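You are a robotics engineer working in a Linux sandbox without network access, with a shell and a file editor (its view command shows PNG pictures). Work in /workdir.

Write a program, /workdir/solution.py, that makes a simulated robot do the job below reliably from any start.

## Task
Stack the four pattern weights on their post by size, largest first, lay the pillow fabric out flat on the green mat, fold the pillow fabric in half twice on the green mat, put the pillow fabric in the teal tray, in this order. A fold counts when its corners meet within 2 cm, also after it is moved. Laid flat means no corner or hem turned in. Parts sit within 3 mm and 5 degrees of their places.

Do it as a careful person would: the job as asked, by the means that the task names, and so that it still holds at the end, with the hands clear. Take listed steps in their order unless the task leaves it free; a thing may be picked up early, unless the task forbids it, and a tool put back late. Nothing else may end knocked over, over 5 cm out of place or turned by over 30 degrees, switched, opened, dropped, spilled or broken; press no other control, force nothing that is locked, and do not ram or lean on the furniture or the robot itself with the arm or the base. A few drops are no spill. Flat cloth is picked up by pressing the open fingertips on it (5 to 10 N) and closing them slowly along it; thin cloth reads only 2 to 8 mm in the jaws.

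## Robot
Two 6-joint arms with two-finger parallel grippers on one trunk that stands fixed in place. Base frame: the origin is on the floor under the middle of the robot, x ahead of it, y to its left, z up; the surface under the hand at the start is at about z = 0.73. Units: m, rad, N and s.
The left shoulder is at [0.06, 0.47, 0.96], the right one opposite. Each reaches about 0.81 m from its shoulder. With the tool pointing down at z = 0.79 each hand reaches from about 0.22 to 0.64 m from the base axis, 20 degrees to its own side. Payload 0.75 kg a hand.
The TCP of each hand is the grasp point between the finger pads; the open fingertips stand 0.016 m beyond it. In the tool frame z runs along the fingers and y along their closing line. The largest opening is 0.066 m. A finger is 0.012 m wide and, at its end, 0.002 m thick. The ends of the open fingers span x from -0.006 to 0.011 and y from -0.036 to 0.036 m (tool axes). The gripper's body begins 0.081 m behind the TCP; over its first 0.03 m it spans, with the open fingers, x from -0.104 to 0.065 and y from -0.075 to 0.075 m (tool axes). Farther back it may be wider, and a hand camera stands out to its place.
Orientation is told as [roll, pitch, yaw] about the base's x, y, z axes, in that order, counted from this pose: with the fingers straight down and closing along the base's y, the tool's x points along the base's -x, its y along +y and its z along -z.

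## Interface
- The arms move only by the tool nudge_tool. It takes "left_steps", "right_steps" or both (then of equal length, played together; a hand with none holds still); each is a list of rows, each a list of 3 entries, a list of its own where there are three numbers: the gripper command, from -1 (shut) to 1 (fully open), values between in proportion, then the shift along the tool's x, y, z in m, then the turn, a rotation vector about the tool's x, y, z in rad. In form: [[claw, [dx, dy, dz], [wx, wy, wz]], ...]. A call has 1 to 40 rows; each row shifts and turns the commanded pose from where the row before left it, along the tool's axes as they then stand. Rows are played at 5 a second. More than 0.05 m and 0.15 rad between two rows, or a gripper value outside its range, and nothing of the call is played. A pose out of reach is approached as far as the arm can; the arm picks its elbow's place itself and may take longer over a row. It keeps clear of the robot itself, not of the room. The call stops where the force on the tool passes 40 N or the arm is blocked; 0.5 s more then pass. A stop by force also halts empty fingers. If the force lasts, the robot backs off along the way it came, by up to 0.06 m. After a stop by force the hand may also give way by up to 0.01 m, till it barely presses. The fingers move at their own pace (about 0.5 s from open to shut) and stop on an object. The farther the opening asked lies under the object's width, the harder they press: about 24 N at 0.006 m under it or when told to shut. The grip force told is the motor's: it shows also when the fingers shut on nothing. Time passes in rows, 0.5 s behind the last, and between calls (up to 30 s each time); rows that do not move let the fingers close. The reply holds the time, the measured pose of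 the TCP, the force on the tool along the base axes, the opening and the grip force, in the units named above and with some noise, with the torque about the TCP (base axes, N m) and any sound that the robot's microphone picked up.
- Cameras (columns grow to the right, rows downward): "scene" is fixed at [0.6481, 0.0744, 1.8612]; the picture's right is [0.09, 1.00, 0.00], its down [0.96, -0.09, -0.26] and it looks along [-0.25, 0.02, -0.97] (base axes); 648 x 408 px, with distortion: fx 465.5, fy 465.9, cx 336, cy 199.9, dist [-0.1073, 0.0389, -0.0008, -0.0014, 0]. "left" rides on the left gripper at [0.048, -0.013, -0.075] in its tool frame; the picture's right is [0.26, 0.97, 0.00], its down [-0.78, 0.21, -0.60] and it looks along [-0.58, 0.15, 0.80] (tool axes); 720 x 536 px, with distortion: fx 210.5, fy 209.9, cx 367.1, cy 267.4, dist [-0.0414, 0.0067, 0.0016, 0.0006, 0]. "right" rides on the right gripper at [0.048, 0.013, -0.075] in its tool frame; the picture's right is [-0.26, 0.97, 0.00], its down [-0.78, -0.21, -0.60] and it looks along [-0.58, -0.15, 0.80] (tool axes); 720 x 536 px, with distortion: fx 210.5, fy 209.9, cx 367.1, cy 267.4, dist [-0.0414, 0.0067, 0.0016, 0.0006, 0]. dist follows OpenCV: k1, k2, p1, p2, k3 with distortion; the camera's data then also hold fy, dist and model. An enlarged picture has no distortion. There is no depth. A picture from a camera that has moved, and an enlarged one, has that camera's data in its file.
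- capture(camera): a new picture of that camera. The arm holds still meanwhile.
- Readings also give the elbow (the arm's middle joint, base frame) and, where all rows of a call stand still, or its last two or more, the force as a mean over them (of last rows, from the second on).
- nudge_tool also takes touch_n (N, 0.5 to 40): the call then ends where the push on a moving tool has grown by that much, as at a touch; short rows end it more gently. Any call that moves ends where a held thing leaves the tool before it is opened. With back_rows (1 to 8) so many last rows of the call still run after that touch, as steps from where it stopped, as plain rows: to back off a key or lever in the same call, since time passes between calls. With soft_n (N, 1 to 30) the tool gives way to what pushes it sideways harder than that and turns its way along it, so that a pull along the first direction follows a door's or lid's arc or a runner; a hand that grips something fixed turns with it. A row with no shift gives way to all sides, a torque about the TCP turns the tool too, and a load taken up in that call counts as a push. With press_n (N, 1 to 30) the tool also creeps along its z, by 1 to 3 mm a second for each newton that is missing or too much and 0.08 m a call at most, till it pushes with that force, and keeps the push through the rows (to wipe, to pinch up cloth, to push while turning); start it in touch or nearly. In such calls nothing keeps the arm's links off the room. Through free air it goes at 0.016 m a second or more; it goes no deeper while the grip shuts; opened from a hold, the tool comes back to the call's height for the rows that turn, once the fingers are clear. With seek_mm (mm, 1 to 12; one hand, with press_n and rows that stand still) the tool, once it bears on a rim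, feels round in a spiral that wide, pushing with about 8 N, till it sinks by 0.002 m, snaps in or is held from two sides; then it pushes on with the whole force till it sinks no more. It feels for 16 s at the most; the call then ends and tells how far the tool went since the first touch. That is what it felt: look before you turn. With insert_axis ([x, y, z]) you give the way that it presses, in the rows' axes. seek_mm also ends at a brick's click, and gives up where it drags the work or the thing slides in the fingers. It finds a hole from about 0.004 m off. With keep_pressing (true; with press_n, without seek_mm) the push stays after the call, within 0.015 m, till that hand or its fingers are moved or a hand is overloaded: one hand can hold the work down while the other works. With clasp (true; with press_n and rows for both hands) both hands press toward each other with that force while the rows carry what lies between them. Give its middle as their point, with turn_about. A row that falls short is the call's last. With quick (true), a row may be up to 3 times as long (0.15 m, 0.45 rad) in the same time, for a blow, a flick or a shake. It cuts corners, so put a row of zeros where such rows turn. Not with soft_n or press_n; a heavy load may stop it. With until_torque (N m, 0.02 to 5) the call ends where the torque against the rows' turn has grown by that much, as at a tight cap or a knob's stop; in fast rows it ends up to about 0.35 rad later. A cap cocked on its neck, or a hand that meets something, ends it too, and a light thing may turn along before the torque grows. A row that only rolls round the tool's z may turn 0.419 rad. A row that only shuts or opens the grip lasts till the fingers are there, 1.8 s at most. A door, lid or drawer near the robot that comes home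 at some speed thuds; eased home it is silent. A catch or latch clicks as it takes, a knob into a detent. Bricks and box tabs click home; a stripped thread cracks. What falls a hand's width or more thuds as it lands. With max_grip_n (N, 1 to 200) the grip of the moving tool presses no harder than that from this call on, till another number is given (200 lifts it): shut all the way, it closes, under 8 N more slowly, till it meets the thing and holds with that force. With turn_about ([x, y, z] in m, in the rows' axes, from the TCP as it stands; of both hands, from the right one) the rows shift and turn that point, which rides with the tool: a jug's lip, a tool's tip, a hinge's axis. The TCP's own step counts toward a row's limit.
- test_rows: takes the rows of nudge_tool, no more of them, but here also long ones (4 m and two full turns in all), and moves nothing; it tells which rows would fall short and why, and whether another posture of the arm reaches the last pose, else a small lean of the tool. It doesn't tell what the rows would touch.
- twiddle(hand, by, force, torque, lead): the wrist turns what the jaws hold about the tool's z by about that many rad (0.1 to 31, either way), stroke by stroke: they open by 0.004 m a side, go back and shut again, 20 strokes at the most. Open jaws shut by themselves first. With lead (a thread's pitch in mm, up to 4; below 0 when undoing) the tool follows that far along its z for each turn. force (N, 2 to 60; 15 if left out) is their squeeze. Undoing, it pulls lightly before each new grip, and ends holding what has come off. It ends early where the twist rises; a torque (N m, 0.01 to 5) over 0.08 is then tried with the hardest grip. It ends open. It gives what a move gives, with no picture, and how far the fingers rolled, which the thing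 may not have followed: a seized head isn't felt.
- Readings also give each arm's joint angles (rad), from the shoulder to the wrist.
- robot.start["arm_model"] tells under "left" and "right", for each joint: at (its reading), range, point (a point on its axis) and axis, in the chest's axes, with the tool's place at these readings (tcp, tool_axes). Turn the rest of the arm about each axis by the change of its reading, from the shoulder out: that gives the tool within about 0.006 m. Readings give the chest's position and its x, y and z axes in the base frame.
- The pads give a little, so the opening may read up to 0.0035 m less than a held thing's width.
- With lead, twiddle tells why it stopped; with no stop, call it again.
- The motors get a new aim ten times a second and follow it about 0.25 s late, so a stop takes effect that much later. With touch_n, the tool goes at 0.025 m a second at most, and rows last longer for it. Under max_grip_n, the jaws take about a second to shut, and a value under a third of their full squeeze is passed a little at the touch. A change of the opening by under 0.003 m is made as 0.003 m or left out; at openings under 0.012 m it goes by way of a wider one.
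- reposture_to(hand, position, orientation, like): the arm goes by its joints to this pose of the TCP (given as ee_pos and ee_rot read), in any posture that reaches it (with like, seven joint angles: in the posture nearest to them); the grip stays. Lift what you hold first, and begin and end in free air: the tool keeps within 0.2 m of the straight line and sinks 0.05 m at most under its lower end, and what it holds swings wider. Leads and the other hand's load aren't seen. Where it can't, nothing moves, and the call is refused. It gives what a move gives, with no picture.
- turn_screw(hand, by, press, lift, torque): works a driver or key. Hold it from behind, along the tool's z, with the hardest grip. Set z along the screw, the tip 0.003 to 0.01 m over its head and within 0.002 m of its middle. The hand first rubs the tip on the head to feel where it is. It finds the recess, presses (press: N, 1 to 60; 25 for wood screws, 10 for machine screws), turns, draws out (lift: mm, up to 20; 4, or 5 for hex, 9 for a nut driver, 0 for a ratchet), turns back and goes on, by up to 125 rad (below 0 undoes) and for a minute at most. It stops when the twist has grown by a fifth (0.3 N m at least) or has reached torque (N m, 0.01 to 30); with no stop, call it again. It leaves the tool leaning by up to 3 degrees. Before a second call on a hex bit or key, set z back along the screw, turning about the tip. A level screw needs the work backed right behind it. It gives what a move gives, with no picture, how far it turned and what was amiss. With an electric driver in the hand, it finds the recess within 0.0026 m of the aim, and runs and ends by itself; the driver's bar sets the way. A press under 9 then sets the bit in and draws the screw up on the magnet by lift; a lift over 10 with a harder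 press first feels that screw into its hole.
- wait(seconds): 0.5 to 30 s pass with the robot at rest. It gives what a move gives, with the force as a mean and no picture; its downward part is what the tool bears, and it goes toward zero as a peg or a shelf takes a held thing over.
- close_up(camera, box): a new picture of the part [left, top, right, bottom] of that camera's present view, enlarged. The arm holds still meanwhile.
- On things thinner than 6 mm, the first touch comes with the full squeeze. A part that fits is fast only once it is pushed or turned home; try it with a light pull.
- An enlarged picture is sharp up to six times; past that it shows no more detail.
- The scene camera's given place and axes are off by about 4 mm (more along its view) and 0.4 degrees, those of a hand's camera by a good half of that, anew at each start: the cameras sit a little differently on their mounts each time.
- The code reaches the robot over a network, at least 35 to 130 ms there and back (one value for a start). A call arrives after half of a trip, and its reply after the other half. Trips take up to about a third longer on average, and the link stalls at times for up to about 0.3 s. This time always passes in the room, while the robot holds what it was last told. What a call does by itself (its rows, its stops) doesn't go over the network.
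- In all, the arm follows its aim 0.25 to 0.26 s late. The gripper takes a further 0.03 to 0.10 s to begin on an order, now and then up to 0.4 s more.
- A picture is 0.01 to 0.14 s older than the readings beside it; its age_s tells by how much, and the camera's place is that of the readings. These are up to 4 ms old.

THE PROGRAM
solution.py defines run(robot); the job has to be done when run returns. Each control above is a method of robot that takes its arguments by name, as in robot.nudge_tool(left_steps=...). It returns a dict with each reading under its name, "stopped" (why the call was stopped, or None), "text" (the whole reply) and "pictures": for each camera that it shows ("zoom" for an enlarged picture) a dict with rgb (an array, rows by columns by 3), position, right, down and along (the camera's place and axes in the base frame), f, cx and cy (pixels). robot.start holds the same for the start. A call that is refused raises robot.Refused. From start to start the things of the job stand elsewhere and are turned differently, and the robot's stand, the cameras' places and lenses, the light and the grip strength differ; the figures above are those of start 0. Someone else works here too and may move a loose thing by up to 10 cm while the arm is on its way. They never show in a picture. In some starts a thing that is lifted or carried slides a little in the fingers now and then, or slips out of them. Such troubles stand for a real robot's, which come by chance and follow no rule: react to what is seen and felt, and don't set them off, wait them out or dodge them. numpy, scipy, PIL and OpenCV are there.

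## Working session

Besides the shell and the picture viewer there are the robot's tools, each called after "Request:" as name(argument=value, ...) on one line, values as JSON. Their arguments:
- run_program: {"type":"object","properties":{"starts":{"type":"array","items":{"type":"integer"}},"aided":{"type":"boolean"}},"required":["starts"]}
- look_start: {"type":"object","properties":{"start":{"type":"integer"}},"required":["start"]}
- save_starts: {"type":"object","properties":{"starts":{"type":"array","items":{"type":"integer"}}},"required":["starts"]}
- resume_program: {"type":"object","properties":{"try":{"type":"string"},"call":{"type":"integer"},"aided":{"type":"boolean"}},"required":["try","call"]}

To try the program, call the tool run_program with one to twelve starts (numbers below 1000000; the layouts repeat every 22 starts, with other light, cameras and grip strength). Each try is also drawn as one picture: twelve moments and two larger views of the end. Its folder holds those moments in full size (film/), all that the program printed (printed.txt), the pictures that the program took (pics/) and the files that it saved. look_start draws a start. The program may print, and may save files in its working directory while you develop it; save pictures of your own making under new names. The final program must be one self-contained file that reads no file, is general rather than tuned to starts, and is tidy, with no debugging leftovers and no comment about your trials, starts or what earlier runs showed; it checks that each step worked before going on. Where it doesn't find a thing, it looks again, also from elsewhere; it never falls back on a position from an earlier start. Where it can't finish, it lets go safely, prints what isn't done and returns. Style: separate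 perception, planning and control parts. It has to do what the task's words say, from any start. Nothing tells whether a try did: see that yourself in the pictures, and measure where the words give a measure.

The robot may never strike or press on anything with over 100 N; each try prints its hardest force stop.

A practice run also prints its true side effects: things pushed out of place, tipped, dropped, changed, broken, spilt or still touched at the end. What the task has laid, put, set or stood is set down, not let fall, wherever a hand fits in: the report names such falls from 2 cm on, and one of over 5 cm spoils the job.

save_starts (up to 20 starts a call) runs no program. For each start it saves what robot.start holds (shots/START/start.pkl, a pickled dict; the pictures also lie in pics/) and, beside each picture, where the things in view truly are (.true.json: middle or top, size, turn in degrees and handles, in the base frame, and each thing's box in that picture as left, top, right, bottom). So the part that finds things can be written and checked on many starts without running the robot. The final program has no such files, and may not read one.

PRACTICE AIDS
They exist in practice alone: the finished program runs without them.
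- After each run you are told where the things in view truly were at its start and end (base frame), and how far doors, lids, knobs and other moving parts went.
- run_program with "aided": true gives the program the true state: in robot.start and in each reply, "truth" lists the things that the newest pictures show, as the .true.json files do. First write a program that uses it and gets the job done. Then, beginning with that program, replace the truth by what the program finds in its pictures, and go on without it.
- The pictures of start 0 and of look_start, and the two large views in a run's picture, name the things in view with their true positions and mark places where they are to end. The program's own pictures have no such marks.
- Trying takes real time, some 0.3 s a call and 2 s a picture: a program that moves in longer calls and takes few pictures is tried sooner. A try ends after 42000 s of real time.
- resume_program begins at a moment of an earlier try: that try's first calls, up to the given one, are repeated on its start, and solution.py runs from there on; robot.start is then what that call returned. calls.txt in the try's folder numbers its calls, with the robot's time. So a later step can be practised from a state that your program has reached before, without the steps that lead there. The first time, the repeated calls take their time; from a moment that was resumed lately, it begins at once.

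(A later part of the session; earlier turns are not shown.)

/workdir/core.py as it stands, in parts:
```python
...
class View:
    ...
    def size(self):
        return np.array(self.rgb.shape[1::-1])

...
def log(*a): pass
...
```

```bash
cd /workdir && ls -la --time-style=+%d_%H:%M e*.py | awk '{print $6,$5,$7}' | sort; ls; for i in $(seq 1 41); do [ -f e$i.py ] && echo "e$i: $(grep -oE '^def [a-z_0-9]+' e$i.py | cut -c5- | tr '\n' ' ')"; done
```

```text
01_01:43 2531 e24.py
01_01:53 1023 e23.py
01_02:32 1726 e26.py
01_02:54 519 e25.py
01_03:01 1194 e27.py
01_04:11 2987 e28.py
01_05:05 1510 e29.py
01_05:23 1117 e30.py
01_05:36 1076 e31.py
01_05:53 802 e33.py
01_06:14 1945 e32.py
01_06:39 1016 e34.py
01_06:58 2100 e35.py
01_07:36 4247 e36.py
01_08:08 1244 e37.py
01_10:11 901 e42.py
01_10:25 1036 e43.py
01_11:12 1396 e44.py
01_11:40 1988 e45.py
01_12:08 350 e46.py
01_12:12 475 e47.py
01_12:29 865 e49.py
01_12:34 1022 e50.py
01_12:54 745 e48.py
01_14:57 1034 e51.py
01_15:25 1680 e52.py
01_17:28 1645 e53.py
01_17:41 1127 e54.py
01_17:57 2059 e55.py
01_18:40 1767 e56.py
01_18:49 1785 e57.py
01_18:57 2705 e58.py
01_19:35 1829 e59.py
01_19:45 2303 e60.py
01_19:53 2689 e62.py
01_20:06 4245 e63.py
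01_20:09 2031 e61.py
01_20:38 1241 e65.py
01_20:45 851 e66.py
01_20:50 5974 e64.py
01_20:58 477 e67.py
01_21:19 1012 e68.py
01_21:31 1619 e69.py
01_21:34 732 e70.py
01_22:11 841 e71.py
02_00:18 1482 e72.py
02_02:18 1389 e73.py
02_02:45 1085 e75.py
02_03:03 898 e76.py
02_03:30 598 e38.py
02_21:48 695 e74.py
02_22:24 360 e80.py
03_00:46 1966 e39.py
03_03:44 1306 e40.py
03_04:12 233 e41.py
31_13:03 1293 e1.py
31_13:12 831 e2.py
31_13:24 1463 e3.py
31_13:34 1631 e4.py
31_13:34 699 ed.py
31_13:43 3337 e5.py
31_13:52 1966 e6.py
31_14:15 563 e7.py
31_14:26 1315 e8.py
31_14:51 2116 e9.py
31_15:13 4649 e10.py
31_15:28 2759 e11.py
31_15:44 2812 e12.py
31_16:04 2586 e13.py
31_16:31 1681 e14.py
31_16:46 1013 e15.py
31_17:05 848 e16.py
31_17:14 1841 e17.py
31_17:42 357 e18.py
31_18:12 2961 e19.py
31_20:07 4101 e20.py
31_21:29 4051 e21.py
31_22:56 900 e22.py
cam.py
core.py
cors.py
dev.py
e1.py
e10.py
e11.py
e12.py
e13.py
e14.py
e15.py
e16.py
e17.py
e18.py
e19.py
e2.py
e20.py
e21.py
e22.py
e23.py
e24.py
e25.py
e26.py
e27.py
e28.py
e29.py
e3.py
e30.py
e31.py
e32.py
e33.py
e34.py
e35.py
e36.py
e37.py
e38.py
e39.py
e4.py
e40.py
e41.py
e42.py
e43.py
e44.py
e45.py
e46.py
e47.py
e48.py
e49.py
e5.py
e50.py
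e51.py
e52.py
e53.py
e54.py
e55.py
e56.py
e57.py
e58.py
e59.py
e6.py
e60.py
e61.py
e62.py
e63.py
e64.py
e65.py
e66.py
e67.py
e68.py
e69.py
e7.py
e70.py
e71.py
e72.py
e73.py
e74.py
e75.py
e76.py
e8.py
e80.py
e9.py
ed.py
fig.py
fitm.py
kin.py
ld.py
mk.py
mont.py
pick.py
pics
reg.py
runs
shots
solution.py
src
start0
summ.py
tmp
tops.py
v.sh
xb.py
xf.py
xlib.py
e1: run 
e2: run 
e3: main 
e4: best_lean main 
e5: look inward pinch lay release main 
e6: press shut trial main 
e7: main 
e8: spread main 
e9: style spread main 
e10: held_corners stretch sweep begin spread main 
e11: fine release spread main 
e12: shut pinch_up spread main 
e13: shut pinch_up release spread main 
e14: cg one_lay main 
e15: main 
e16: main 
e17: main 
e18: main 
e19: pour repair main 
e20: pour1 crease1 flip1 top_tip light_pinch repair main 
e21: rel side_pose air_grab chain main 
e22: main peek 
e23: main folds 
e24: side_look pour_across main 
e25: main 
e26: try_scoop main 
e27: swivel1 main 
e28: fold skews square main 
e29: again folds main 
e30: jog main 
e31: polar main 
e32: main 
e33: main 
e34: main 
e35: rel main 
e36: again crease_ends fold main 
e37: main 
e38: main 
e39: rel main 
e40: meeting main 
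e41: main 
```

```bash
cd /workdir && for i in $(seq 42 80); do [ -f e$i.py ] && echo "e$i: $(grep -oE '^def [a-z_0-9]+' e$i.py | cut -c5- | tr '\n' ' ')"; done | tr '\n' ';'; echo; cat e36.py | cut -c1-220; grep -l "unfold\|undo\|reopen" e*.py; tail -n +1 e74.py e80.py e75.py e76.py | cut -c1-240
```

```text
e42: main ;e43: main ;e44: rad main ;e45: slide main ;e46: main ;e47: main ;e48: tug main ;e49: nip main ;e50: tug main ;e51: rub main ;e52: shake main ;e53: peek main ;e54: look main ;e55: look main second ;e56: snap main ;e57: shot first main ;e58: shot first jaw_pose main ;e59: near shot jaw_pose main ;e60: shot main ;e61: shot main ;e62: shot main ;e63: shot fold_over main ;e64: shot first turn_strip settings carry_over release turn_packet tray_it main ;e65: main ;e66: main ;e67: s1 main ;e68: tr main ;e69: tr main ;e70: zoom main ;e71: main ;e72: main ;e73: main ;e74: s1 s5 main ;e75: main ;e76: main ;e80: main ;
def again(rig,table,tag):
    park(rig); seen=look_at_fabric(rig,table); cg(tag); return seen
def crease_ends(seen,mates,hint):
    places = np.array([corner.place for corner in seen.corners()])[np.array(mates)]
    middle = places.mean((0, 1))
    along = heading(np.angle(-np.prod((places - middle) @ [1, 1j], axis=1).sum()) / 2 + np.pi / 2); along*=np.sign(along@hint)
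    line = [place for place in middle + np.arange(-0.3, 0.3, 0.001)[:, None] * along if seen.depth(place) > 0]
    return {"left": line[-1], "right": line[0]},along
def fold(rig,table,seen,mates,hint,insets,leans,w,push,d,end,Ts,bias=(0,0)):
    ends,along=crease_ends(seen,mates,hint); opening=dict(zip(HANDS,w))
    plans={h:plan_pinch(rig.arms[h],table,ends[h]-SIDE[h]*i*along-b*leftward(along),along*np.sign(along@rig.arms[h].outward(ends[h])),opening[h],0.0,-SIDE[h]*l*along) for h,i,l,b in zip(HANDS,insets,leans,bias)}
    log('NOTE cost',[round(float(c),2) for p,c in plans.values()]); grips={h:p for h,(p,c) in plans.items()}
    travel(rig,grips,0.048); rig.set_jaws(opening); [press_down(rig,{h:grips[h]},p) for h,p in zip(HANDS,push)] if isinstance(push,tuple) else press_down(rig,grips,push)
    rig.set_jaws(dict.fromkeys(HANDS,FABRIC_GRIP),rows=6)
    rig.move({hand: raised(grip, 0.04) for hand, grip in grips.items()}, speed=0.1)
    for h in HANDS: log('PINCHED', h, rig.opening(h))
    goal=Rectangle(np.array(end),None,0.); way=-1
    crease = grips["left"].point - grips["right"].point; a=wrapped(goal.yaw - bearing(-leftward(crease[:2]))); swing = turn(a * UP); m0=(grips['left'].point+grips['right'].point)/2
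    rig.move({h:raised(grips[h],d+0.03) for h in HANDS},speed=0.12)
    if abs(a)>0.4:
        m1=goal.place((d+0.08,0))
        rig.move({h:[Pose(above(m0[:2]+s*(m1-m0[:2]),d+0.03)+turn(s*a*UP)@(grips[h].point-m0),turn(s*a*UP)@grips[h].axes) for s in np.linspace(0,1,7)[1:]] for h in HANDS},speed=0.15)
    for k,T in enumerate(Ts):
        def at(short,height,tilt=1):
            mid=above(goal.place((-way*short,T.get('side',0)*(0.17-short))),height)
            R=turn(-way*T.get('yaw',0)*UP)@turn((tilt*T.get('tilt',0),0,0))
            return {h:Pose(mid+R@[0,SIDE[h]*(length(crease)-0.002+T.get('span',0))/2,0]+(max(w)-opening[h])/2*np.array([0,0,1] if tilt else [way,0,0]),R@swing@grips[h].axes) for h in HANDS}
        def go(S,**kw): rig.move({h:[s[h] for s in S] for h in HANDS},**kw)
        g=T.get('drag',0.08)
        go([at(d+g+0.015,d+0.025)],speed=0.2,rest=2)
        if not k: cg('hang'); rig.hand_view('left'); rig.hand_view('right')
        go([at(d+g,d),at(d+g-0.07,d-0.02),at(g+0.02,0.08),at(g-0.03,0.02,0),at(0.,0.008,0)],speed=T.get('speed',0.12),rest=1); cg('down')
    unscoop(rig,HANDS,way*goal.axes[:,0],0.03)
def main(robot):
    rig,table=resumed(robot); log('NOTE',V); seen=look_at_fabric(rig,table)
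    if seen.area>0.1:
        for _ in range(2):
            gaps(); line=max(seen.DIAGONALS,key=seen.shortfall)
            if seen.shortfall(line)<0.009: break
            stroke(rig,table,plan_stretch(seen,line)); park(rig); seen=look_at_fabric(rig,table)
        shift=np.array([0.43,-0.05])-seen.middle
        if length(shift)>0.012:
            stroke(rig,table,{h:(c.place+0.045*c.inward,shift) for h,c in seen.hem(-1).items()}); park(rig); seen=look_at_fabric(rig,table); gaps()
        fold(rig,table,seen,((3,0),(2,1)),(-1,0),(0.025,0.03),(0.5,0.0),(0.048,0.048),11.,0.205,(0.32,-0.025),[{}]); seen=again(rig,table,'F1')
    if seen.box.size[1]>0.27:
        paths = {hand: [] for hand in HANDS}; s=V.get('turn',-1)
        for (index, stage), hand in product(enumerate(stages(seen.box, Rectangle(np.array([0.45,-0.01]),None,1.45*s))), HANDS):
            place = stage.place((0.03*s*SIDE[hand]*0, SIDE[hand] * (0.115 + 0.0004 * index)))
            pose, c = hand_pose(rig.arms[hand], above(place, 0.002), heading(stage.yaw - 0.75*s - 0.75 * SIDE[hand]), table.obstacles, STROKING_JAWS, lean=0.3 * rig.arms[hand].outward(place))
            paths[hand].append(raised(pose, 0.005 * length(pose.axes[2, :2])))
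        swivel(rig,paths,STROKING_JAWS); seen=again(rig,table,'SW')
    if 'F2' in V:
        fold(rig,table,seen,((0,1),(3,2)),(0,1),end=(0.34,-0.01),**V['F2']); seen=again(rig,table,'F2')
==> e74.py <==
def s1(rig,table,seen): seen,KEEP['side']=turn_strip(rig,table,seen,FIG); return seen
def s5(rig,table,seen): take_packet(rig,table,seen,KEEP['side'],FIG); put_in_tray(rig,table,KEEP['side'])
STAGES=[fold_lengthwise,s1,lambda r,t,s:fold_crosswise(r,t,s,KEEP['side']),turn_packet,lambda r,t,s:even_corners(r,t,KEEP['side'],FIG),s5,lambda r,t,s:settle_in_tray(r,t,KEEP['side'],FIG)]
def main(robot):
    rig,table=resumed(robot); P.update(V.get('P',{})); log('NOTE',str(V).replace("'",'').replace(' ','')); seen=look_afresh(rig,table); KEEP.update({'side':'right',**V.get('keep',{})})
    for k in range(V.get('from',0),V.get('to',7)):
        seen=STAGES[k](rig,table,seen); log('NOTE at',Spy.n)

==> e80.py <==
def main(robot):
    rig=Rig(robot); table=Table(calibrate(rig))
    try:
        stack_weights(rig,table); Q=np.array(Spy.truth['weight post']['centre'])
        log('NOTE W',round(Spy.t),[ss(1000*(np.array(Spy.truth[n+' pattern weight']['centre'])-[*Q[:2],0.73])) for n in ('large','medium','small','tiny')])
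    except StepFailed as e: log('NOTE FAILED',e)

==> e75.py <==
def main(robot):
    rig,table=resumed(robot); log('NOTE',str(V).replace("'",'').replace(' ','')); seen=look_afresh(rig,table); h='right'
    seen=turn_packet(rig,table,seen); corner=loose_corner(seen,'right')
    def rel(tag):
        rig.hand_view(h); C=TC3(); Q=np.c_[(C[:,:2]-C[2,:2])@corner.axes.T,C[:,2]-730]; log('NOTE',tag,int(length(C[:,None]-C[None]).max()),ss(Q))
    presses=plan_end_presses(corner)[:V['n']]; travel(rig,{h:presses[0][0]},STROKING_JAWS)
    for *approach,end in presses:
        rig.move({h:approach},speed=0.08); press_down(rig,{h:end},10.0); rig.move({h:raised(end,0.035)},speed=0.1); rel('p')
    for u,v,w0,w1,push in V['ridges']:
        T=(TC3()[0]/1000+KEEP['off'])[:2]; pose=Pose(above(T+[u+w0/2,v]@corner.axes,0.004),hand_axes(-leftward(corner.axes[0])))
        rig.set_jaws({h:w0}); rig.move({h:raised(pose,0.03)}); press_down(rig,{h:pose},push); rel('down')
        rig.set_jaws({h:w1},rows=4); rel('shut'); rig.set_jaws({h:w0+0.003},rows=4); rel('open')
        rig.move({h:raised(pose,0.035)},speed=0.1); rel('up')
    look_afresh(rig,table)

==> e76.py <==
def main(robot):
    rig,table=resumed(robot); log('NOTE',str(V).replace("'",'').replace(' ','')); seen=look_afresh(rig,table); h='left'
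    seen=turn_packet(rig,table,seen); corner=loose_corner(seen,'right'); way=seen.box.axes[:,1]
    def rel(tag):
        rig.hand_view(h); C=TC3(); Q=np.c_[(C[:,:2]-C[2,:2])@corner.axes.T,C[:,2]-730]; log('NOTE',tag,rig.opening(h),ss(Q[[0,3,1]]),ss(C[2,:2]))
    rel('0')
    for w,push,f in V['ws']:
        g=plan_scoop(rig.arms[h],table,seen,w); follow=f*w/2*way
        travel(rig,{h:g},w); press_down(rig,{h:g},push); close_along(rig,[h],follow,FABRIC_GRIP)
        rig.move({h:raised(shifted(g,follow),0.012)},speed=0.05,rest=2); rel('held')
        rig.move({h:raised(shifted(g,follow),0.06)},speed=0.05,rest=2); rel('up')
        press_down(rig,{h:shifted(g,follow)}); close_along(rig,[h],-follow,w); rig.move({h:raised(g,0.04)},speed=0.1); rel('out')
```

```bash
cd /workdir && tail -n +1 e45.py e48.py e49.py e50.py e39.py | cut -c1-260; cat v.sh; cat dev.py | cut -c1-200 | head -150
```

```text
==> e45.py <==
def slide(rig,table,h,hold,way,gap,by,push,times=1):
    arm=rig.arms[h]; f=leftward(way); f=f*np.sign(f@arm.outward(hold))
    pose=plan_pinch(arm,table,hold-(gap/2+0.001)*way,f,gap,0.0)[0]
    travel(rig,{h:pose},gap); rig.move({h:raised(pose,0.02)},rest=2); press_down(rig,{h:raised(pose,0.003)},push); cg('on'); rig.hand_view(h)
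    rig.move({h:shifted(rig.goal(h),by/2*way)},speed=0.01,jaws={h:gap-by},rest=3); cg('sl%.0f,%.0fN'%(1000*rig.opening(h),rig.push(h))); rig.hand_view(h)
    lift_off(rig,[h]); cg('off'); rig.hand_view(h)
def main(robot):
    rig,table=resumed(robot); log('NOTE',str(V).replace("'",'').replace(' ','')); seen=look_at_fabric(rig,table); cg('start')
    for T in V.get('S',[]):
        ahead,left=seen.box.axes.T; C=TC(); out=C[np.argmax(C@ahead)]; hold=out-0.003*ahead+((C[1]-out)@left+T['in']/1000)*left
        by=min((hold-C[1])@ahead-0.002,0.016)
        if by>0.004: slide(rig,table,'right',hold,ahead,(hold-C[1])@ahead+T['back']/1000,by,T['push'])
    if 'T' in V:
        T=V['T']; park(rig); seen=look_at_fabric(rig,table); arm=rig.arms['left']; ahead,way=seen.box.axes.T; tray=table.vessels['teal tray'].outline
        pose=plan_pinch(arm,table,seen.rim_toward(way)-T['in']/1000*way,-way,0.066,0.0)[0]
        travel(rig,{'left':pose},0.066); press_down(rig,{'left':pose},21.); rig.set_jaws({'left':FABRIC_GRIP},rows=8)
        rig.move({'left':raised(pose,0.03)},speed=0.05,rest=2); log('PINCHED left',rig.opening('left')); rig.hand_view('left'); cg('up')
        for seg in [[(-0.05,0.075),(0.03,0.07)],[(0.1,0.045),(0.225,0.03)]]:
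            rig.move({"left": [Pose(above(tray.place((0,past-tray.size[1]/2)), height), hand_axes(-tray.axes[:,1])) for past, height in seg]}, speed=0.08,rest=1); cg()
        rig.hand_view('left')
        press_down(rig,{'left':Pose(above(rig.goal('left').point,0.008),rig.goal('left').axes)},12.); rig.set_jaws({'left':0.066},rows=6); lift_off(rig,['left'])
    park(rig); look_at_fabric(rig,table); cg('END')

==> e48.py <==
def tug(rig,table,w,push,ix,iy,lift,d):
    h='right'; w,ix,iy,lift,d=np.array([w,ix,iy,lift,d])/1000
    seen=look_at_fabric(rig,table); X,Y=seen.box.axes.T; place=TC()[1]-ix*X+iy*Y
    pose,cost=plan_pinch(rig.arms[h],table,place,Y,w,0.0)
    travel(rig,{h:pose},w); press_down(rig,{h:pose},push); F=rig.push(h)
    rig.set_jaws({h:FABRIC_GRIP},rows=5); cg('shut')
    end=shifted(rig.tip(h),d*X)._replace(axes=pose.axes)
    rig.move({h:raised(end,lift)},speed=0.05,rest=1); rig.hand_view(h); log('NOTE F',round(F),'o',rig.opening(h)); cg('up')
    unscoop(rig,[h],X,w); rig.hand_view(h); cg('end'); park(rig)
def main(robot):
    rig,table=resumed(robot); cg()
    for v in V: log('NOTE',ss(v)); tug(rig,table,*v)
    look_afresh(rig,table)

==> e49.py <==
def nip(rig,table,h,corner,depth,push,w,ang,shut,lift):
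    way=heading(bearing(corner.inward)+ang); depth,w,shut,lift=np.array([depth,w,shut,lift])/1000
    pose,cost=plan_pinch(rig.arms[h],table,corner.place+depth*corner.inward,way*np.sign(way@rig.arms[h].outward(corner.place)),w,0.0)
    travel(rig,{h:pose},w); press_down(rig,{h:pose},push); rig.hand_view(h); cg('c%.2f p'%cost)
    rig.set_jaws({h:shut},rows=7); rig.hand_view(h); cg('o%.1f'%(1000*rig.opening(h)))
    if lift: rig.move({h:raised(pose,lift)},speed=0.05)
    rig.set_jaws({h:0.03},rows=4); lift_off(rig,[h]); rig.hand_view(h); cg('end')
def main(robot):
    rig,table=resumed(robot); cg(); seen=look_at_fabric(rig,table)
    for v in V:
        log('NOTE',str(v).replace(' ','')); nip(rig,table,v[0],Tip(seen.box.corners[1],-seen.box.diagonals[1],0),*v[1:]); seen=look_afresh(rig,table); cg()

==> e50.py <==
def tug(rig,table,w,push,ia,ib,lift,d,p2):
    w,ia,ib,lift,d=np.array([w,ia,ib,lift,d])/1000
    B=TC3(); top,low=((1,2),(0,3)) if B[1,2]+B[2,2]>B[0,2]+B[3,2] or KEEP.get('top') else ((3,0),(2,1))
    c=TC()[top[0]]; way=unit(c-TC()[top[1]]); h='left' if way[1]>0 else 'right'; ahead=-SIDE[h]*leftward(way); place=c-ia*way-ib*ahead
    pose,cost=plan_pinch(rig.arms[h],table,place,ahead,w,0.0)
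    travel(rig,{h:pose},w); press_down(rig,{h:pose},push); F=rig.push(h)
    rig.set_jaws({h:FABRIC_GRIP},rows=5); cg('shut')
    rig.move({h:raised(pose,lift)},speed=0.05,rest=1); rig.hand_view(h); log('NOTE F',round(F),'o',rig.opening(h)); cg('up')
    end=shifted(pose,d*way)
    rig.move({h:[raised(end,lift),raised(end,0.006)]},speed=0.04,rest=1); cg('dn')
    if p2: press_down(rig,{h:end},p2)
    unscoop(rig,[h],way,w); rig.hand_view(h); cg('end')
def main(robot):
    rig,table=resumed(robot); cg(); look_at_fabric(rig,table); KEEP['top']=1
    for v in V: log('NOTE',ss(v)); tug(rig,table,*v); look_afresh(rig,table)

==> e39.py <==
def rel(side,order):
    f=Spy.truth['pillow fabric']; C=1000*np.array(f['own_corners']); return C
def main(robot):
    rig=Rig(robot); table=Table(calibrate(rig)); KEEP.update(limit=V.get('limit',300),seed=V.get('seed',0)); CHOICES.update(V.get('choices',{})); P.update(V.get('P',{}))
    try:
        flat=spread_out(rig,table,[]); log('NOTE FLAT',round(Spy.t)); figure=flat.corner_figure(); KEEP['figure']=figure
        side,overhang=turn_strip(rig,table,fold_lengthwise(rig,table,flat),figure)
        turn_packet(rig,table,fold_crosswise(rig,table,side,overhang))
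        try: even_corners(rig,table,side,figure,kinked=True)
        except Mishap as e: log('NOTE MISHAP',e)
        (c1,c2),(c0,_),(c3,_)=KEEP['rel']
        while Spy.t<V['end']:
            seen=look_afresh(rig,table); draw(rig); corner=loose_corner(seen,side); R=corner.axes
            st=lambda:(TC3()[[c0,c3,c1],:2]-TC3()[c2,:2])@R.T
            A=st(); ahead,way=seen.box.axes.T; w=P['w']
            pose=plan_scoop(rig.arms['left'],table,seen,w)
            place=seen.nearest(seen.rim_toward(way)+P['lat']*R[1])+(0.005-w/2)*way
            pose=Pose(np.r_[place,pose.point[2]],turn(-P['tilt']*np.r_[ahead,0])@pose.axes)
            travel(rig,{'left':pose},w)
            pleat=PACKET_PLEAT._replace(width=w,push=P['push']); follow=-w/2*way
            press_down(rig,{'left':pose},pleat.push); rig.hand_view('left')
            close_along(rig,['left'],follow,pleat.grip)
            rig.move({'left':raised(shifted(pose,follow),0.012)},speed=0.05,rest=2); o=rig.opening('left'); rig.hand_view('left'); rig.scene_view(); B=st()
            press_down(rig,{'left':shifted(pose,follow)}); close_along(rig,['left'],-follow,w); rig.move({'left':raised(pose,0.03)},speed=0.1); rig.hand_view('left')
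            log('NOTE SCOOP',w,P['lat'],P['tilt'],P['push'],o,ss(A),ss(B-A),ss(st()-A),round(1000*Spy.truth['pillow fabric']['top_z']-730))
    except StepFailed as e: log('NOTE FAILED',e)
#!/bin/bash
# v.sh experiment 'variant' run:call...
e=$1; echo "V=$2" > tmp/v.py; shift; shift; ./mk.py $e,tmp/v.py "$@"


# ---------------------------------------------------------------- development hooks
import pickle, time, base64, zlib, traceback
np.set_printoptions(precision=4, suppress=True, linewidth=220)
_LOG = open('log.txt', 'w'); _VIEWS = []; _T0 = time.time()
def log(*a): print(f'[{Spy.n} {Spy.t:.0f}s {time.time()-_T0:.0f}r]', *a, file=_LOG, flush=True)
class Spy:
    n = 0; t = 0.; truth = {}; rig = None; states = {}
    def __init__(s, robot): s._r = robot; s.start = robot.start; s.Refused = robot.Refused; Spy.truth = {t['name']: t for t in robot.start.get('truth', [])}
    def __getattr__(s, name):
        def call(**kw):
            Spy.n += 1
            r = getattr(s._r, name)(**kw); Spy.t = r.get('t', Spy.t)
            Spy.truth.update({t['name']: t for t in r.get('truth', [])})
            extra = [l for l in r['text'].split('\n') if not l.startswith(('t:', 'left_', 'right_', 'chest', 'left joints', 'right joints', 'taken', 'stops so far')) and 'of its own' not in l]
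            if extra: log('   >>', name, extra)
            if Spy.rig is not None:
                d = {k: v for k, v in Spy.rig.__dict__.items() if k in ('command', 'aim', 'lead', 'jaws', 'reading', 'adrift')}
                if 't' in r: d['reading'] = r
                d['reading'] = {k: v for k, v in d['reading'].items() if k not in ('pictures', 'truth', 'text', 'arm_model')}
                d['command'] = {h: tuple(p) for h, p in d['command'].items()}
                Spy.states[Spy.n] = pickle.dumps(d)
            return r
        return call
def _spy_view(name):
    plain = getattr(Rig, name)
    def f(self, *a, **k):
        v = plain(self, *a, **k)
        _VIEWS.append(dict(n=Spy.n, kind=name, hand=a[0] if a and isinstance(a[0], str) else None, pose=tuple(v.pose), focal=v.focal, centre=v.centre, distortion=v.distortion,
                           png=cv2.imencode('.jpg', v.rgb, [cv2.IMWRITE_JPEG_QUALITY, 96, cv2.IMWRITE_JPEG_SAMPLING_FACTOR, cv2.IMWRITE_JPEG_SAMPLING_FACTOR_444])[1], tips={h: tuple(self.tip(h)) for h
        return v
    setattr(Rig, name, f)
_spy_view('hand_view'); _spy_view('scene_view')
_plain_init = Rig.__init__
def _init(self, robot): _plain_init(self, robot); Spy.rig = self
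Rig.__init__ = _init
def where(rig, *hands):
    for h in hands or HANDS:
        t, g = rig.tip(h), rig.goal(h)
        log('  ', h, t.point, 'err', (1000 * (t.point - g.point)).round(1), np.degrees(turn_vector(t.axes @ g.axes.T)).round(1), 'F', rig.reading[h + '_wrist_force'], 'o', rig.opening(h), 'q', rig.ang
def fab():
    f = Spy.truth.get('pillow fabric')
    if f: log('   fabric', f['own_corners'], 'open', f['lies_open'], 'top', f['top_z'], {k: v for k, v in f.items() if k not in ('name', 'corners', 'own_corners', 'lies_open', 'top_z', 'centre')}); re
def off_truth(name, p):
    name = {0.058: 'large', 0.05: 'medium', 0.042: 'small', 0.034: 'tiny'}[name] + ' pattern weight' if not isinstance(name, str) else {'basket': 'remnant basket', 'weight tray': 'pattern weight tray'
    if name in Spy.truth and 'off' in KEEP: return 'off', (1000 * (p - KEEP['off'][:2] - Spy.truth[name]['centre'][:2])).round(1).tolist(), Spy.truth[name]['centre'][2]
KEEP = {}
def restore(robot):
    D = pickle.loads(zlib.decompress(base64.b64decode(STATE)))
    key = lambda r: np.r_[r['t'], r['left_ee_pos'], r['right_ee_pos']]
    d = min(D, key=lambda d: np.abs(key(pickle.loads(d['state'])['reading']) - key(robot.start)).sum()); Spy.which = D.index(d) if 0 else [x is d for x in D].index(True)
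    log('resumed', d['name'], d['n'], key(pickle.loads(d['state'])['reading']) - key(robot.start))
    real = robot.start; robot.start = d['start']
    for p in robot.start['pictures'].values(): p['rgb'] = np.zeros(p['rgb'], np.uint8)
    rig = Rig(robot); rig.__dict__.update(pickle.loads(d['state'])); rig.command = {h: Pose(*p) for h, p in rig.command.items()}
    for h in HANDS: rig.arms[h].errors = d['errors'][h]
    rig.gains = d.get('gains', rig.gains)
    rig.scene.pose = Pose(*d['scene']); Spy.n = d['n']; KEEP.update(d['keep'])
    return rig, Rectangle(*KEEP['mat'])
def run(robot):
    spy = Spy(robot)
    try: main(spy)
    except BaseException: log(traceback.format_exc()); print(traceback.format_exc()[-600:])
    rig = Spy.rig; st = dict(spy.start); st['pictures'] = {c: {**p, 'rgb': p['rgb'].shape} for c, p in st['pictures'].items()}
    pickle.dump(dict(start=st, states=Spy.states, errors={h: rig.arms[h].errors for h in HANDS}, scene=tuple(rig.scene.pose), gains=rig.gains, keep=KEEP), open('state.pkl', 'wb'))
    pickle.dump(_VIEWS, open('views.pkl', 'wb')); log('end')
FOCALS=[465,328,323,335,377,316,358,452,301,287,336,358,420,373,321,294,409,330,454,510,494,323]
def variant(rig, starts):
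    return int(np.argmin([abs(FOCALS[s] + 0.5 - rig.scene.focal[0]) for s in starts]))
def true_obstacles():
    out = []; off = KEEP['off'][:2]
    for name, size, h in (('teal tray', None, 0.04), ('remnant basket', None, 0.06), ('pattern weight tray', None, 0.012), ('weight post', 0.088, 0.012), ('weight post', 0.05, 0.084)):
        t = Spy.truth.get(name)
        if t: out.append(Obstacle(Rectangle.around(Rectangle(np.array(t['centre'][:2]) + off, np.array([size, size] if size else t['size'][:2]), 0 if size else np.radians(t['yaw'])).corners), h))
        else: log('no truth of', name)
    return out
def gaps():
    if not Spy.truth: return
    C = np.array(Spy.truth['pillow fabric']['own_corners']); D = 1000 * length(C[:, None] - C[None]); log('   GAPS', [int(D[a, b]) for a, b in ((0, 1), (1, 2), (2, 3), (3, 0), (0, 2), (1, 3))])

def held_corners(rig):
    if not Spy.truth: return ''
    C=np.array(Spy.truth['pillow fabric']['own_corners'])+KEEP['off']
    return ' '.join(f"{h[0]}{np.argmin(d)}:{1000*d.min():.0f}" for h in HANDS for d in [length(C-rig.tip(h).point)])
def tip_error(rig,h,tip):
    if not Spy.truth: return tip
    C=np.array(Spy.truth['pillow fabric']['own_corners'])+KEEP['off']; k=np.argmin(C[:,2]); top=rig.tip(OTHER[h]).point
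    return str((1000*(top[2]-C[:,2])).round().astype(int).tolist()).replace(' ','')+('None' if tip is None else str((1000*(tip-C[k])@turn(bearing(rig.arms[h].outward(top))*UP)).round().astype(int).tol
def which_corner(tip):
    if not Spy.truth: return ''
    d=length(TC()-tip.place); return f'c{np.argmin(d)}:{1000*d.min():.0f}'
def TC(): return np.array(Spy.truth['pillow fabric']['own_corners'])[:,:2]+KEEP['off'][:2]
def cg(tag=''):
    if not Spy.truth: return
    C=np.array(Spy.truth['pillow fabric']['own_corners']); C=1000*(C-[0,0,.73]); D=length(C[:,None]-C[None])
    if D.max()>200: out=pairs()
    else: out=[int(D.max())]+(C-[*C[:,:2].mean(0),0]).round().astype(int).tolist()
    log('NOTE',tag+str(out).replace(' ',''))
def mark():
    if Spy.truth: C=np.array(Spy.truth['pillow fabric']['own_corners']); k=sorted(np.argsort(C[:,2])[:2],key=lambda i:C[i,1]); KEEP['mark']=(k,C[k,:2])
def moved():
    if Spy.truth: k,B=KEEP['mark']; log('NOTE mv'+str((1000*(np.array(Spy.truth['pillow fabric']['own_corners'])[k,:2]-B)).round().astype(int).tolist()).replace(' ',''))
def top_error(place):
    if not Spy.truth: return ''
    C=np.array(Spy.truth['pillow fabric']['own_corners'])+KEEP['off']; k=np.argmax(C[:,2]-(length(C[:,:2]-place)>0.06))
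    return str((1000*(place-C[k,:2])).round().astype(int).tolist()).replace(' ','')
def resumed(robot):
    rig,mat=restore(robot); table=Table(mat); view=rig.scene_view()
    for name,t in (('teal tray','teal tray'),('basket','remnant basket'),('weight tray','pattern weight tray')):
        table.see_vessel(view,name,np.array(Spy.truth[t]['centre'][:2]) if t in Spy.truth else np.array([.65,.33]),0.1)
    survey(rig,table); return rig,table
def polar(tag):
    f=Spy.truth['pillow fabric']; C=1000*np.array(f['own_corners']); m=C[:,:2].mean(0); r=unit(m-1000*np.array(f['centre'][:2]))
    P=(C[:,:2]-m)@np.array([r,leftward(r)]).T; s=lambda v:str(v.round().astype(int).tolist()).replace(' ','')
    log('NOTE',tag,int(length(C[:,None]-C[None]).max()),'r'+s(P[:,0]),'t'+s(P[:,1]),'z'+s(C[:,2]-730))
def modes(tag):
    if not Spy.truth: return
    f=Spy.truth['pillow fabric']; C=1000*np.array(f['own_corners']); m=C[:,:2].mean(0); r=unit(m-1000*np.array(f['centre'][:2]))
    P=(C[:,:2]-m)@np.array([r,leftward(r)*KEEP.get('tsign',1)]).T; s=lambda v:str(v.round().astype(int).tolist()).replace(' ','')
    M=np.array([[1,-1,-1,1],[-1,-1,1,1],[1,-1,1,-1]])/2   # half c0c3 - c1c2, inner - outer, skew
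    log('NOTE',tag,int(length(C[:,None]-C[None]).max()),'r'+s(M@P[:,0])+'t'+s(M@P[:,1])+'z%d'%(C[:,2].max()-730))
def TC3(): return 1000*np.array(Spy.truth['pillow fabric']['own_corners'])
def ss(v): return str(np.round(v).astype(int).tolist()).replace(' ','')
def pairs(): C=TC3(); return ss(C[0]-C[1])+ss(C[3]-C[2])
P=dict(b1=0.002,t1=0.,bl=0.002,br=0.002,inset=0.025,lean=0.5,swing=0)
CHOICES={}
def draw(rig):
    rng=KEEP.setdefault('rng',np.random.default_rng(int(rig.scene.focal[0]*100)+KEEP.get('seed',0)))
    for k,v in CHOICES.items(): P[k]=v[rng.integers(len(v))]
    log('NOTE P',' '.join(f'{k}={P[k]}' for k in CHOICES))
def swing_test(rig,fold):
    g={h:rig.goal(h) for h in HANDS}
    if P['swing'] and fold is FIRST_FOLD and g['left'].point[2]>0.85:
        cg('pre'); rig.move({h:[raised(shifted(g[h],[d,0]),0.02) for d in [0,-0.092]*4] for h in HANDS},speed=0.24,rest=4); rig.move(g,speed=0.1,rest=3)
def true_slant():
    if not Spy.truth: return ''
    d=TC()[1]-TC()[3]; return np.sign(d[0]*d[1])
def halves():
    C=TC3(); j=int(np.argsort(length(C-C[0]))[1]); KEEP['H']=np.array([1 if i in (0,j) else -1 for i in range(4)]); KEEP['L']=np.array([1 if i in (0,4-j) else -1 for i in range(4)])
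    KEEP['L']*=1 if KEEP['L']@C[:,2]>0 else -1
def md(tag,r):
    """modes along r (from the crease to the ends) and t (from the first crease to the hems): half, outer-inner, skew"""
    C=TC3(); r=unit(np.array(r,float)); t=leftward(r); t=t*np.sign(t@(C[:,:2].mean(0)-1000*np.array(Spy.truth['pillow fabric']['centre'][:2])))
    H=KEEP['H']*(1 if KEEP['H']@C[:,2]>0 else -1); M=np.array([H,KEEP['L'],[1,-1,1,-1]])/2
    log('NOTE',tag,int(length(C[:,None]-C[None]).max()),'r'+ss(M@C[:,:2]@r)+'t'+ss(M@C[:,:2]@t)+'z'+ss(C[:,2]-730))
def two(tag):
    if not Spy.truth: return
    C=TC3(); j=np.argsort(length(C-C[0]))[1]; k,l=[i for i in (1,2,3) if i!=j]; log('NOTE',tag,f'0-{j}'+ss(C[0]-C[j])+f'{k}-{l}'+ss(C[k]-C[l]))
```

```bash
cd /workdir && cat > tmp/lp.py <<'E'
import sys,re,glob,os,ast
import numpy as np
for p in sys.argv[1:]:
  for d in sorted(glob.glob(f'/workdir/runs/{p}_start*')):
    if not os.path.exists(d+'/log.txt'): continue
    top=None; size=None; tray=False; out=[]; last=None
    for l in open(d+'/log.txt'):
        m=re.search(r'fabric \[.* top ([\d.]+)',l)
        if m: top=float(m[1])
        m=re.search(r'NOTE size (\S+)',l)
        if m: size=ast.literal_eval(m[1])
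        if 'NOTE FLAT' in l: tray=False; last=None; first=True
        if 'NOTE in ' in l: newtray=not tray; tray=True
        m=re.search(r'NOTE gap .* true \d+ (\S+)',l)
        if m:
            C=np.array(ast.literal_eval(m[1])); rec=f'{top*1000-730-4*tray:3.0f} L{size[1]:3d} W{size[0]:3d} '+' '.join(f'{x:3d}' for x in C[:,0])
            if tray and newtray: print(p,d.split('start')[1],'mat',last,'| tray',rec); newtray=False
            last=rec
E
python3 tmp/lp.py 150 152 154 156 164
```

```text
150 45 mat  44 L 10 W  9   0   6  -2   1 | tray  39 L  6 W 15   8   2   0  10
150 47 mat  28 L 12 W 15   7   8   1   7 | tray  29 L  7 W 16  12   7   1  12
150 49 mat  27 L 10 W 14   8   8   0   5 | tray  28 L -2 W 13  13   5   1  10
150 51 mat  28 L 12 W 15  11  11   1  11 | tray  26 L  1 W 29  47   6   2  22
150 54 mat  28 L  4 W 18   3  12   3  -2 | tray  22 L 14 W 13  20   0  -2  14
150 56 mat  24 L  8 W 20   4   7   0   5 | tray  24 L  4 W 16  10   4   0   8
152 69 mat  23 L  8 W 18  10   9   0   4 | tray  26 L 10 W 14  15   4   1   8
152 75 mat  22 L 11 W 18   1  13   5   1 | tray  26 L  5 W 15   4   8   0   4
152 78 mat  24 L  4 W 20   1   9  -1  11 | tray  27 L  4 W 22  13   2   1  16
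152 79 mat  25 L 12 W 24   1  12   0   4 | tray  32 L 14 W 18   4  10   0   6
154 174 mat  26 L  5 W 19   5   7   0   3 | tray  21 L 16 W 20  29   3   1  28
154 91 mat  27 L  4 W 18  -1  16  11   4 | tray  28 L  5 W 13   3   4   1   0
154 92 mat  22 L  7 W 18   6  12  -1  11 | tray  23 L  4 W 20  16   6   0  16
154 92 mat  28 L  7 W  7   0   7   9  10 | tray  29 L  0 W 10  -1   4   7   3
154 94 mat  26 L 10 W 16   0  11   2   0 | tray  25 L 12 W 14   9   9   0   9
154 95 mat  48 L 11 W 14 156   8   0  15 | tray  32 L  7 W 13  10   6   1   8
154 96 mat  29 L  7 W 24   7   2   1   8 | tray  23 L 11 W 26  33  -1   2  26
154 99 mat  24 L 10 W 15   5   8  -1   4 | tray  22 L 10 W 26  25  -3  -6  26
156 203 mat  26 L 11 W 15   5  11  -1   3 | tray  26 L 15 W 14   9  12   0   7
156 204 mat  25 L  6 W 16   1  15  10   0 | tray  27 L  9 W 18   1  10   6   0
156 205 mat  28 L  2 W 19   1  15   8   7 | tray  25 L  8 W 34  22   5   0   2
156 207 mat  27 L  9 W 21   5  10   0   5 | tray  28 L  1 W 13   8   4   0   6
156 211 mat  24 L  9 W 15   4  12  -1   5 | tray  26 L 12 W 16  13   2   0  13
164 221 mat  25 L 10 W 13  -1  12  12  12 | tray  27 L  9 W 16   0  15  20   6
164 224 mat  28 L  8 W 17   1  12   2   1 | tray  28 L 11 W 23   9   6   0   7
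164 225 mat  27 L 12 W 12   3   6  -1   0 | tray  26 L 12 W 17  20   2   0  22
164 226 mat  25 L  5 W  9   0   4   4  11 | tray  34 L  6 W  7   1   6  10   4
164 227 mat  27 L  1 W 16   2  12  10  -1 | tray  24 L  2 W 28  20   8   7  -2
164 228 mat  24 L 11 W 13   2   9   3   0 | tray  26 L 12 W 15   7   4   1   5
164 229 mat  23 L  4 W 20   0  17   9   4 | tray  24 L  6 W 22  15   8   2   0
```

```bash
cd /workdir && awk -F'[][ ]' '$2>=150 && $2<=200' runs/164_start228/log.txt | grep NOTE | cut -c1-120; sed -n '150,200p' dev.py | cut -c1-250; cat src/50_rig.py; sed -n '/^def hand_pose/,$p' src/35_reach.py; sed -n '1,30p' src/35_reach.py
```

```text
[150 224s 672r] NOTE ease left 20.4
[158 233s 730r] NOTE end [500,-8]
[160 238s 760r] NOTE [-40,12,50] [-49,4,19]
[162 241s 776r] NOTE [-23,20,60] [-70,2,13]
[164 244s 788r] NOTE [13,1,0] [-29,-5,19]
[174 259s 819r] NOTE FOLD[36,[-20,-3,14],[0,3,1],[7,-4,2],[14,5,2]]
[174 259s 819r] NOTE size [16,9] 1.067
[174 259s 819r] NOTE beyond [[-6,11],[0,1],[2,0]] [[26,-1],[7,6],[-1,-1],[-7,9]]
[185 276s 868r] NOTE FOLD[35,[-7,18,14],[3,1,1],[-3,-7,1],[7,-12,2]]
[185 276s 868r] NOTE size [16,11] 1.058
[189 282s 873r] NOTE ruck 0.78 0.76
[189 282s 873r] NOTE fit 0.97 [12.3 -0.5  0.4  0.2]
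[189 282s 873r] NOTE gap 37 [32,-10,16] true 35 [[30,-12,14],[12,-4,1],[5,-11,1],[-1,-1,2]]
[200 298s 919r] NOTE FOLD[14,[2,-2,13],[2,6,1],[-4,0,2],[2,-4,2]]
[200 298s 919r] NOTE size [15,10] 1.042

def relate():
    if not Spy.truth: return
    C=TC3(); k=np.argsort(C[:,0]); mv=sorted(k[:2],key=lambda i:C[i,2]); low=mv[0]; st=sorted(k[2:],key=lambda i:abs(i-low)==2)
    KEEP['rel']=[(st[1],st[0]),(mv[1],st[0]),(mv[0],st[0])]; log('NOTE near',ss(C[mv[0]]-C[mv[1]]))
def shot(rig,h):
    if not Spy.truth: return
    rig.hand_view(h); C=TC3(); log('NOTE',*[ss(C[a]-C[b]) for a,b in KEEP['rel'][1:]])

def note_gap(corner,Q):
    loc=lambda q:1000*np.r_[corner.axes@(q[:2]-Q[1,:2]),q[2]-TABLE_Z]; wide=lambda C:round(1000*length(C[:,None]-C[None]).max())
    if Spy.truth: C=TC3()/1000+KEEP['off']; log('NOTE gap',wide(Q),ss(loc(Q[0])),'true',wide(C),ss([loc(c) for c in C]))
    else: log('NOTE gap',wide(Q),ss([loc(c) for c in Q]))

def true_rise(tip):
    if not Spy.truth: return ''
    k=np.argmin(length(TC()-tip.place)); return f'c{k}z{TC3()[k,2]-730:.0f}'
# ========================================================================= control

class Rig:
    """The robot, moved by true fingertip poses and seen through calibrated cameras."""

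    ROWS_A_SECOND = 5
    ROWS_A_CALL = 40
    # Friction leaves each joint about this far behind its command (rad), and weight this far beyond.
    LAG = np.array([0.003, 0.010, 0.008, 0.002, 0.003, 0.004])
    DROOP = np.array([0.0, 0.010, 0.008, 0.0, 0.0, 0.0])

    def __init__(self, robot):
        self.robot = robot
        self.reading = start = robot.start
        chest = Pose(np.array(start["chest position"]), np.array(start["chest axes"]).T)
        self.arms = {hand: ArmModel(start["arm_model"][hand], chest) for hand in HANDS}
        self.gains = {name: colour_gains(View(start["pictures"][name])) for name in ("scene", *HANDS)}
        self.cameras = {name: View(start["pictures"][name], gains) for name, gains in self.gains.items()}
        self.scene = self.cameras["scene"]
        self.command = {hand: self.read_pose(hand) for hand in HANDS}
        self.aim = {hand: self.angles(hand) for hand in HANDS}
        self.lead = {hand: np.zeros(6) for hand in HANDS}
        self.jaws = {hand: FULL_OPENING for hand in HANDS}
        self.adrift = set(HANDS)
        for hand, arm in self.arms.items():
            tool, camera = self.read_pose(hand), self.cameras[hand].pose
            arm.mount = Pose((camera.point - tool.point) @ tool.axes - FINGERTIP, tool.axes.T @ camera.axes)

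    # ---- readings

    def read_pose(self, hand):
        axes = Rotation.from_euler("xyz", self.reading[hand + "_ee_rot"]).as_matrix() @ TOOL_DOWN
        return Pose(np.array(self.reading[hand + "_ee_pos"]), axes)

    def angles(self, hand):
        """The joint angles, refined by the pose reading, which has more digits."""
        arm = self.arms[hand]
        told = np.array(self.reading[hand + "_joint angles"])[arm.JOINTS]
        refined, miss = arm.solve(self.read_pose(hand), told, arm.read_pose, ease=0.0, bent=False)
        return refined if miss < 3e-4 else told

    def tip(self, hand):
        return self.arms[hand].tip_pose(self.angles(hand))

    def goal(self, hand):
        """The fingertip pose last asked for."""
        return self.arms[hand].tip_pose(self.aim[hand])

    def miss(self, hand):
        return np.clip(self.goal(hand).point - self.tip(hand).point, -0.006, 0.006)

    def opening(self, hand):
        return self.reading[hand + "_opening"]

    def holds(self, hand):
        return self.jaws[hand] < self.opening(hand) - 0.0012

    def push(self, hand):
        """How hard the hand bears down."""
        return self.reading[hand + "_wrist_force"][2]

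    # ---- cameras

    def view(self, camera, around):
        """A camera's whole picture, or an enlarged one of the part around some points."""
        if around is None:
            picture = self.robot.capture(camera=camera)["pictures"][camera]
        else:
            picture = self.robot.close_up(camera=camera, box=self.cameras[camera].box_around(around))["pictures"]["zoom"]
        view = View(picture, self.gains[camera])
        view.pose = self.cameras[camera].pose
        return view

    def hand_view(self, hand, around=None):
        self.cameras[hand].pose = self.arms[hand].camera_pose(self.angles(hand))
        return self.view(hand, around)

    def scene_view(self, around=None):
        return self.view("scene", around)

    # ---- motion

    def move(self, paths, speed=0.2, jaws=None, rest=0, **options):
        """Lead the fingertips of one or both hands through poses, in step; False if stopped on the way."""
        arms = [self.arms[hand] for hand in paths]
        rows = [np.array([self.aim[hand] for hand in paths])]
        for goals in zip(*([path] if isinstance(path, Pose) else path for path in paths.values())):
            rows.extend(plan_leg(arms, rows[-1], goals, speed / self.ROWS_A_SECOND))
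        return self.follow(dict(zip(paths, np.swapaxes(rows[1:] + rows[-1:] * rest, 0, 1))), jaws, **options)

    def steer(self, hand, pose, speed=0.06):
        """Move to a pose, aiming past it by as much as the hand has missed its last goal."""
        return self.move({hand: Pose(pose.point + self.miss(hand), pose.axes)}, speed)

    def set_jaws(self, jaws, rows=1, rest=0, **options):
        """Open or shut the jaws, evenly over some rows, with the arms still."""
        return self.play({hand: [self.command[hand]] * (rows + rest) for hand in jaws}, jaws, rows, **options)

    def follow(self, tracks, jaws=None, **options):
        """Play joint tracks, commanding each joint ahead of its aim by what friction holds it back."""
        for hand in sorted(self.adrift.intersection(tracks)):
            if self.goal(hand).point[2] > TABLE_Z + 0.025:
                self.anchor(hand, self.aim[hand])
        commands = {hand: [] for hand in tracks}
        for hand, track in tracks.items():
            for angles in track:
                self.lead[hand] = np.clip(self.lead[hand] + 3 * (angles - self.aim[hand]), -self.LAG, self.LAG)
                self.aim[hand] = angles
                commands[hand].append(self.arms[hand].read_pose(angles + self.lead[hand] - self.DROOP))
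        return self.play(commands, jaws or {}, **options)

    def swing(self, hand, pose):
        """Go to a pose in free air by the joints: rows cannot lead the wrist through its straight posture."""
        if not self.anchor(hand, self.arms[hand].solve(pose, self.aim[hand] * [1, 1, 1, 0, 1, 0], bent=False)[0]):
            raise Mishap("an arm cannot take its posture")

    def anchor(self, hand, angles):
        """Set an arm's command outright. Rows are relative to it, and it is unknown at first and after a stop."""
        pose = self.arms[hand].read_pose(angles - self.DROOP)
        orientation = Rotation.from_matrix(pose.axes @ TOOL_DOWN).as_euler("xyz")
        try:
            self.reading = self.robot.reposture_to(hand=hand, position=pose.point.tolist(),
                                                   orientation=orientation.tolist(),
                                                   like=np.insert(angles, 2, 0.0).tolist())
        except self.robot.Refused:
            log('NOTE REFUSED', traceback.format_exc()[-200:].strip().splitlines()[-1])  #dev
            return False
        self.command[hand], self.aim[hand] = pose, angles
        self.adrift.discard(hand)
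        return True

    def play(self, commands, jaws, jaw_rows=None, **options):
        """Go through commanded TCP poses; False if stopped by force or by the end of the reach.

        Soft things that settle in the jaws also end a call, so the rest is then played on."""
        total = len(next(iter(commands.values())))
        widths = {hand: np.interp(np.arange(total) + 1, [0, jaw_rows or total],
                                  [self.jaws[hand], jaws.get(hand, self.jaws[hand])]) for hand in commands}
        self.jaws.update(jaws)
        done = 0
        while done < total:
            rows, origins = self.rows_for(commands, widths, done)
            self.reading = self.robot.nudge_tool(**rows, **options)
            if not self.reading["stopped"] and "out of reach" not in self.reading["text"]:
                done = origins[-1] + 1
                continue
            log('STOP', self.reading["stopped"])  #dev
            self.adrift.update(HANDS)
            settled = re.search(r"row (\d+).*left the tool", self.reading["text"])
            for hand in commands if settled else HANDS:
                self.command[hand] = self.arms[hand].read_pose(self.angles(hand) - self.DROOP)
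            if not settled:
                for hand in HANDS:
                    self.aim[hand], self.lead[hand] = self.angles(hand), np.zeros(6)
                return False
            done = origins[min(int(settled[1]), len(origins)) - 1]
        return True

    def rows_for(self, commands, widths, first):
        """The rows of one call, from a given pose on, and the pose that each row leads toward."""
        rows, origins = {hand + "_steps": [] for hand in commands}, []
        for index in range(first, len(next(iter(commands.values())))):
            legs = {hand: (self.command[hand], poses[index]) for hand, poses in commands.items()}
            parts = 1 + int(max(max(length(end.point - begin.point) / 0.0495,
                                    length(turn_vector(begin.axes.T @ end.axes)) / 0.149)
                                for begin, end in legs.values()))
            if len(origins) + parts > self.ROWS_A_CALL:
                break
            origins += [index] * parts
            for (hand, leg), part in product(legs.items(), range(1, parts + 1)):
                last, pose = self.command[hand], blend(*leg, part / parts)
                rows[hand + "_steps"].append([float(np.clip(2 * widths[hand][index] / FULL_OPENING - 1, -1, 1)),
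                                              ((pose.point - last.point) @ last.axes).round(7).tolist(),
                                              turn_vector(last.axes.T @ pose.axes).round(7).tolist()])
                self.command[hand] = pose
        return rows, origins


def hand_pose(arm, point, facing=None, obstacles=(), opening=0.0, twist=0.0, level=False, inside=None, lean=(0, 0)):
    """The pose that gets the fingertips to a point clear of obstacles, as upright and as nearly
    facing a given way as can be; also what that costs, which is over 10 if it cannot be done.

    twist: how far the hand may be turned from that way.  level: both fingertips at one height.
    lean: the way that the fingers had best point, as long as their angle from upright."""
    outward = arm.outward(point)
    wanted = bearing(outward if facing is None else facing)
    leans = np.arange(-0.6, 1.5, 0.06)
    turns, ahead, aside = (part.ravel() for part in np.meshgrid(
        np.linspace(-twist, twist, 1 + 2 * int(twist / 0.1)), leans, [0.0] if level else np.linspace(-0.48, 0.48, 9)))
    toward = heading(wanted + turns) if level else outward[None]
    toward = toward * np.where(toward @ outward < 0, -1, 1)[:, None]
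    tilts = ahead[:, None] * toward[:, ::-1] * [1, -1] + aside[:, None] * toward
    axes = (Rotation.from_rotvec(np.c_[tilts, np.zeros(len(tilts))])
            * Rotation.from_rotvec((wanted + turns)[:, None] * UP)).as_matrix() @ TOOL_DOWN
    shape = hand_shape(opening)
    body = point + shape @ axes.transpose(0, 2, 1)
    over_table = (body[..., 2] - TABLE_Z)[:, shape[:, 2] < -0.05].min(1)
    gap = np.minimum(clearance(obstacles, body, inside).min(1), over_table)
    short = arm.overreach(point, axes)
    cost = (turns ** 2 + length(tilts + leftward(lean)) ** 2 + 6000 * np.maximum(0.018 - gap, 0) ** 2
            + 10 * (gap < 0) + (short > 0) * (20 + 1000 * short))
    best = np.argmin(cost)
    return Pose(np.asarray(point, float), axes[best]), cost[best]


def reaching(arm, point, facing=None):
    """An easy pose in free air."""
    return hand_pose(arm, point, facing)[0]


def side_pose(arm, point, back=0.0, aside=0.0, lean=1.4):
    """A nearly level hand in line with its arm, some way back from a point and swung aside about the shoulder."""
    outward = heading(bearing(arm.outward(point)) + aside)
    place = arm.shoulder[:2] + (length(point[:2] - arm.shoulder[:2]) - back) * outward
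    return Pose(np.r_[place, point[2]], hand_axes(outward, lean))


def facing_of(pose):
    """The way that a hand would face if it were stood upright."""
    return unit(leftward(-pose.axes[:2, 1]) - pose.axes[:2, 0])


def shifted(pose, shift):
    return Pose(pose.point + np.r_[shift, 0], pose.axes)


def raised(pose, height):
    return Pose(pose.point + height * UP, pose.axes)


def hand_shape(opening):
    """Points on the outside of a hand, from the point between its fingertips, in tool axes."""
    halves = [(0.005 + 0.38 * back, opening / 2 + 0.002 + 0.42 * back, back) for back in np.linspace(0, 0.063, 8)]
    halves += [(0.022, 0.076, 0.09), (0.022, 0.05, 0.09), (0.0, 0.076, 0.09), (0.035, 0.035, 0.19)]
    points = [(a * x, b * y, -back) for x, y, back in halves for a, b in product((-1, 1), repeat=2)]
    camera_and_mount = [(0.04, 0.089), (0.06, 0.089), (-0.075, 0.122), (-0.105, 0.11), (-0.118, 0.135)]
    return np.array(points + [(x, y, -back) for x, back in camera_and_mount for y in (-0.024, 0, 0.024)])


def clearance(obstacles, points, inside=None):
    """How far points lie from the nearest obstacle; the one given as `inside` is hollow."""
    least = np.full(points.shape[:-1], 1.0)
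    for obstacle in obstacles:
        aside = obstacle.outline.depth(points) * (1 if obstacle is inside else -1)
        least = np.minimum(least, np.maximum(aside, points[..., 2] - TABLE_Z - obstacle.height))
    return least


def has_room(table, pose, opening):
    """Whether a hand in a pose keeps clear of what stands on the table."""
    body = pose.point + hand_shape(opening) @ pose.axes.T
    return clearance(table.obstacles, body, table.vessels.get(table.vessel_at(pose.point))).min() > 0.004


def hand_pose(arm, point, facing=None, obstacles=(), opening=0.0, twist=0.0, level=False, inside=None, lean=(0, 0)):
    """The pose that gets the fingertips to a point clear of obstacles, as upright and as nearly
    facing a given way as can be; also what that costs, which is over 10 if it cannot be done.

    twist: how far the hand may be turned from that way.  level: both fingertips at one height.
    lean: the way that the fingers had best point, as long as their angle from upright."""
```

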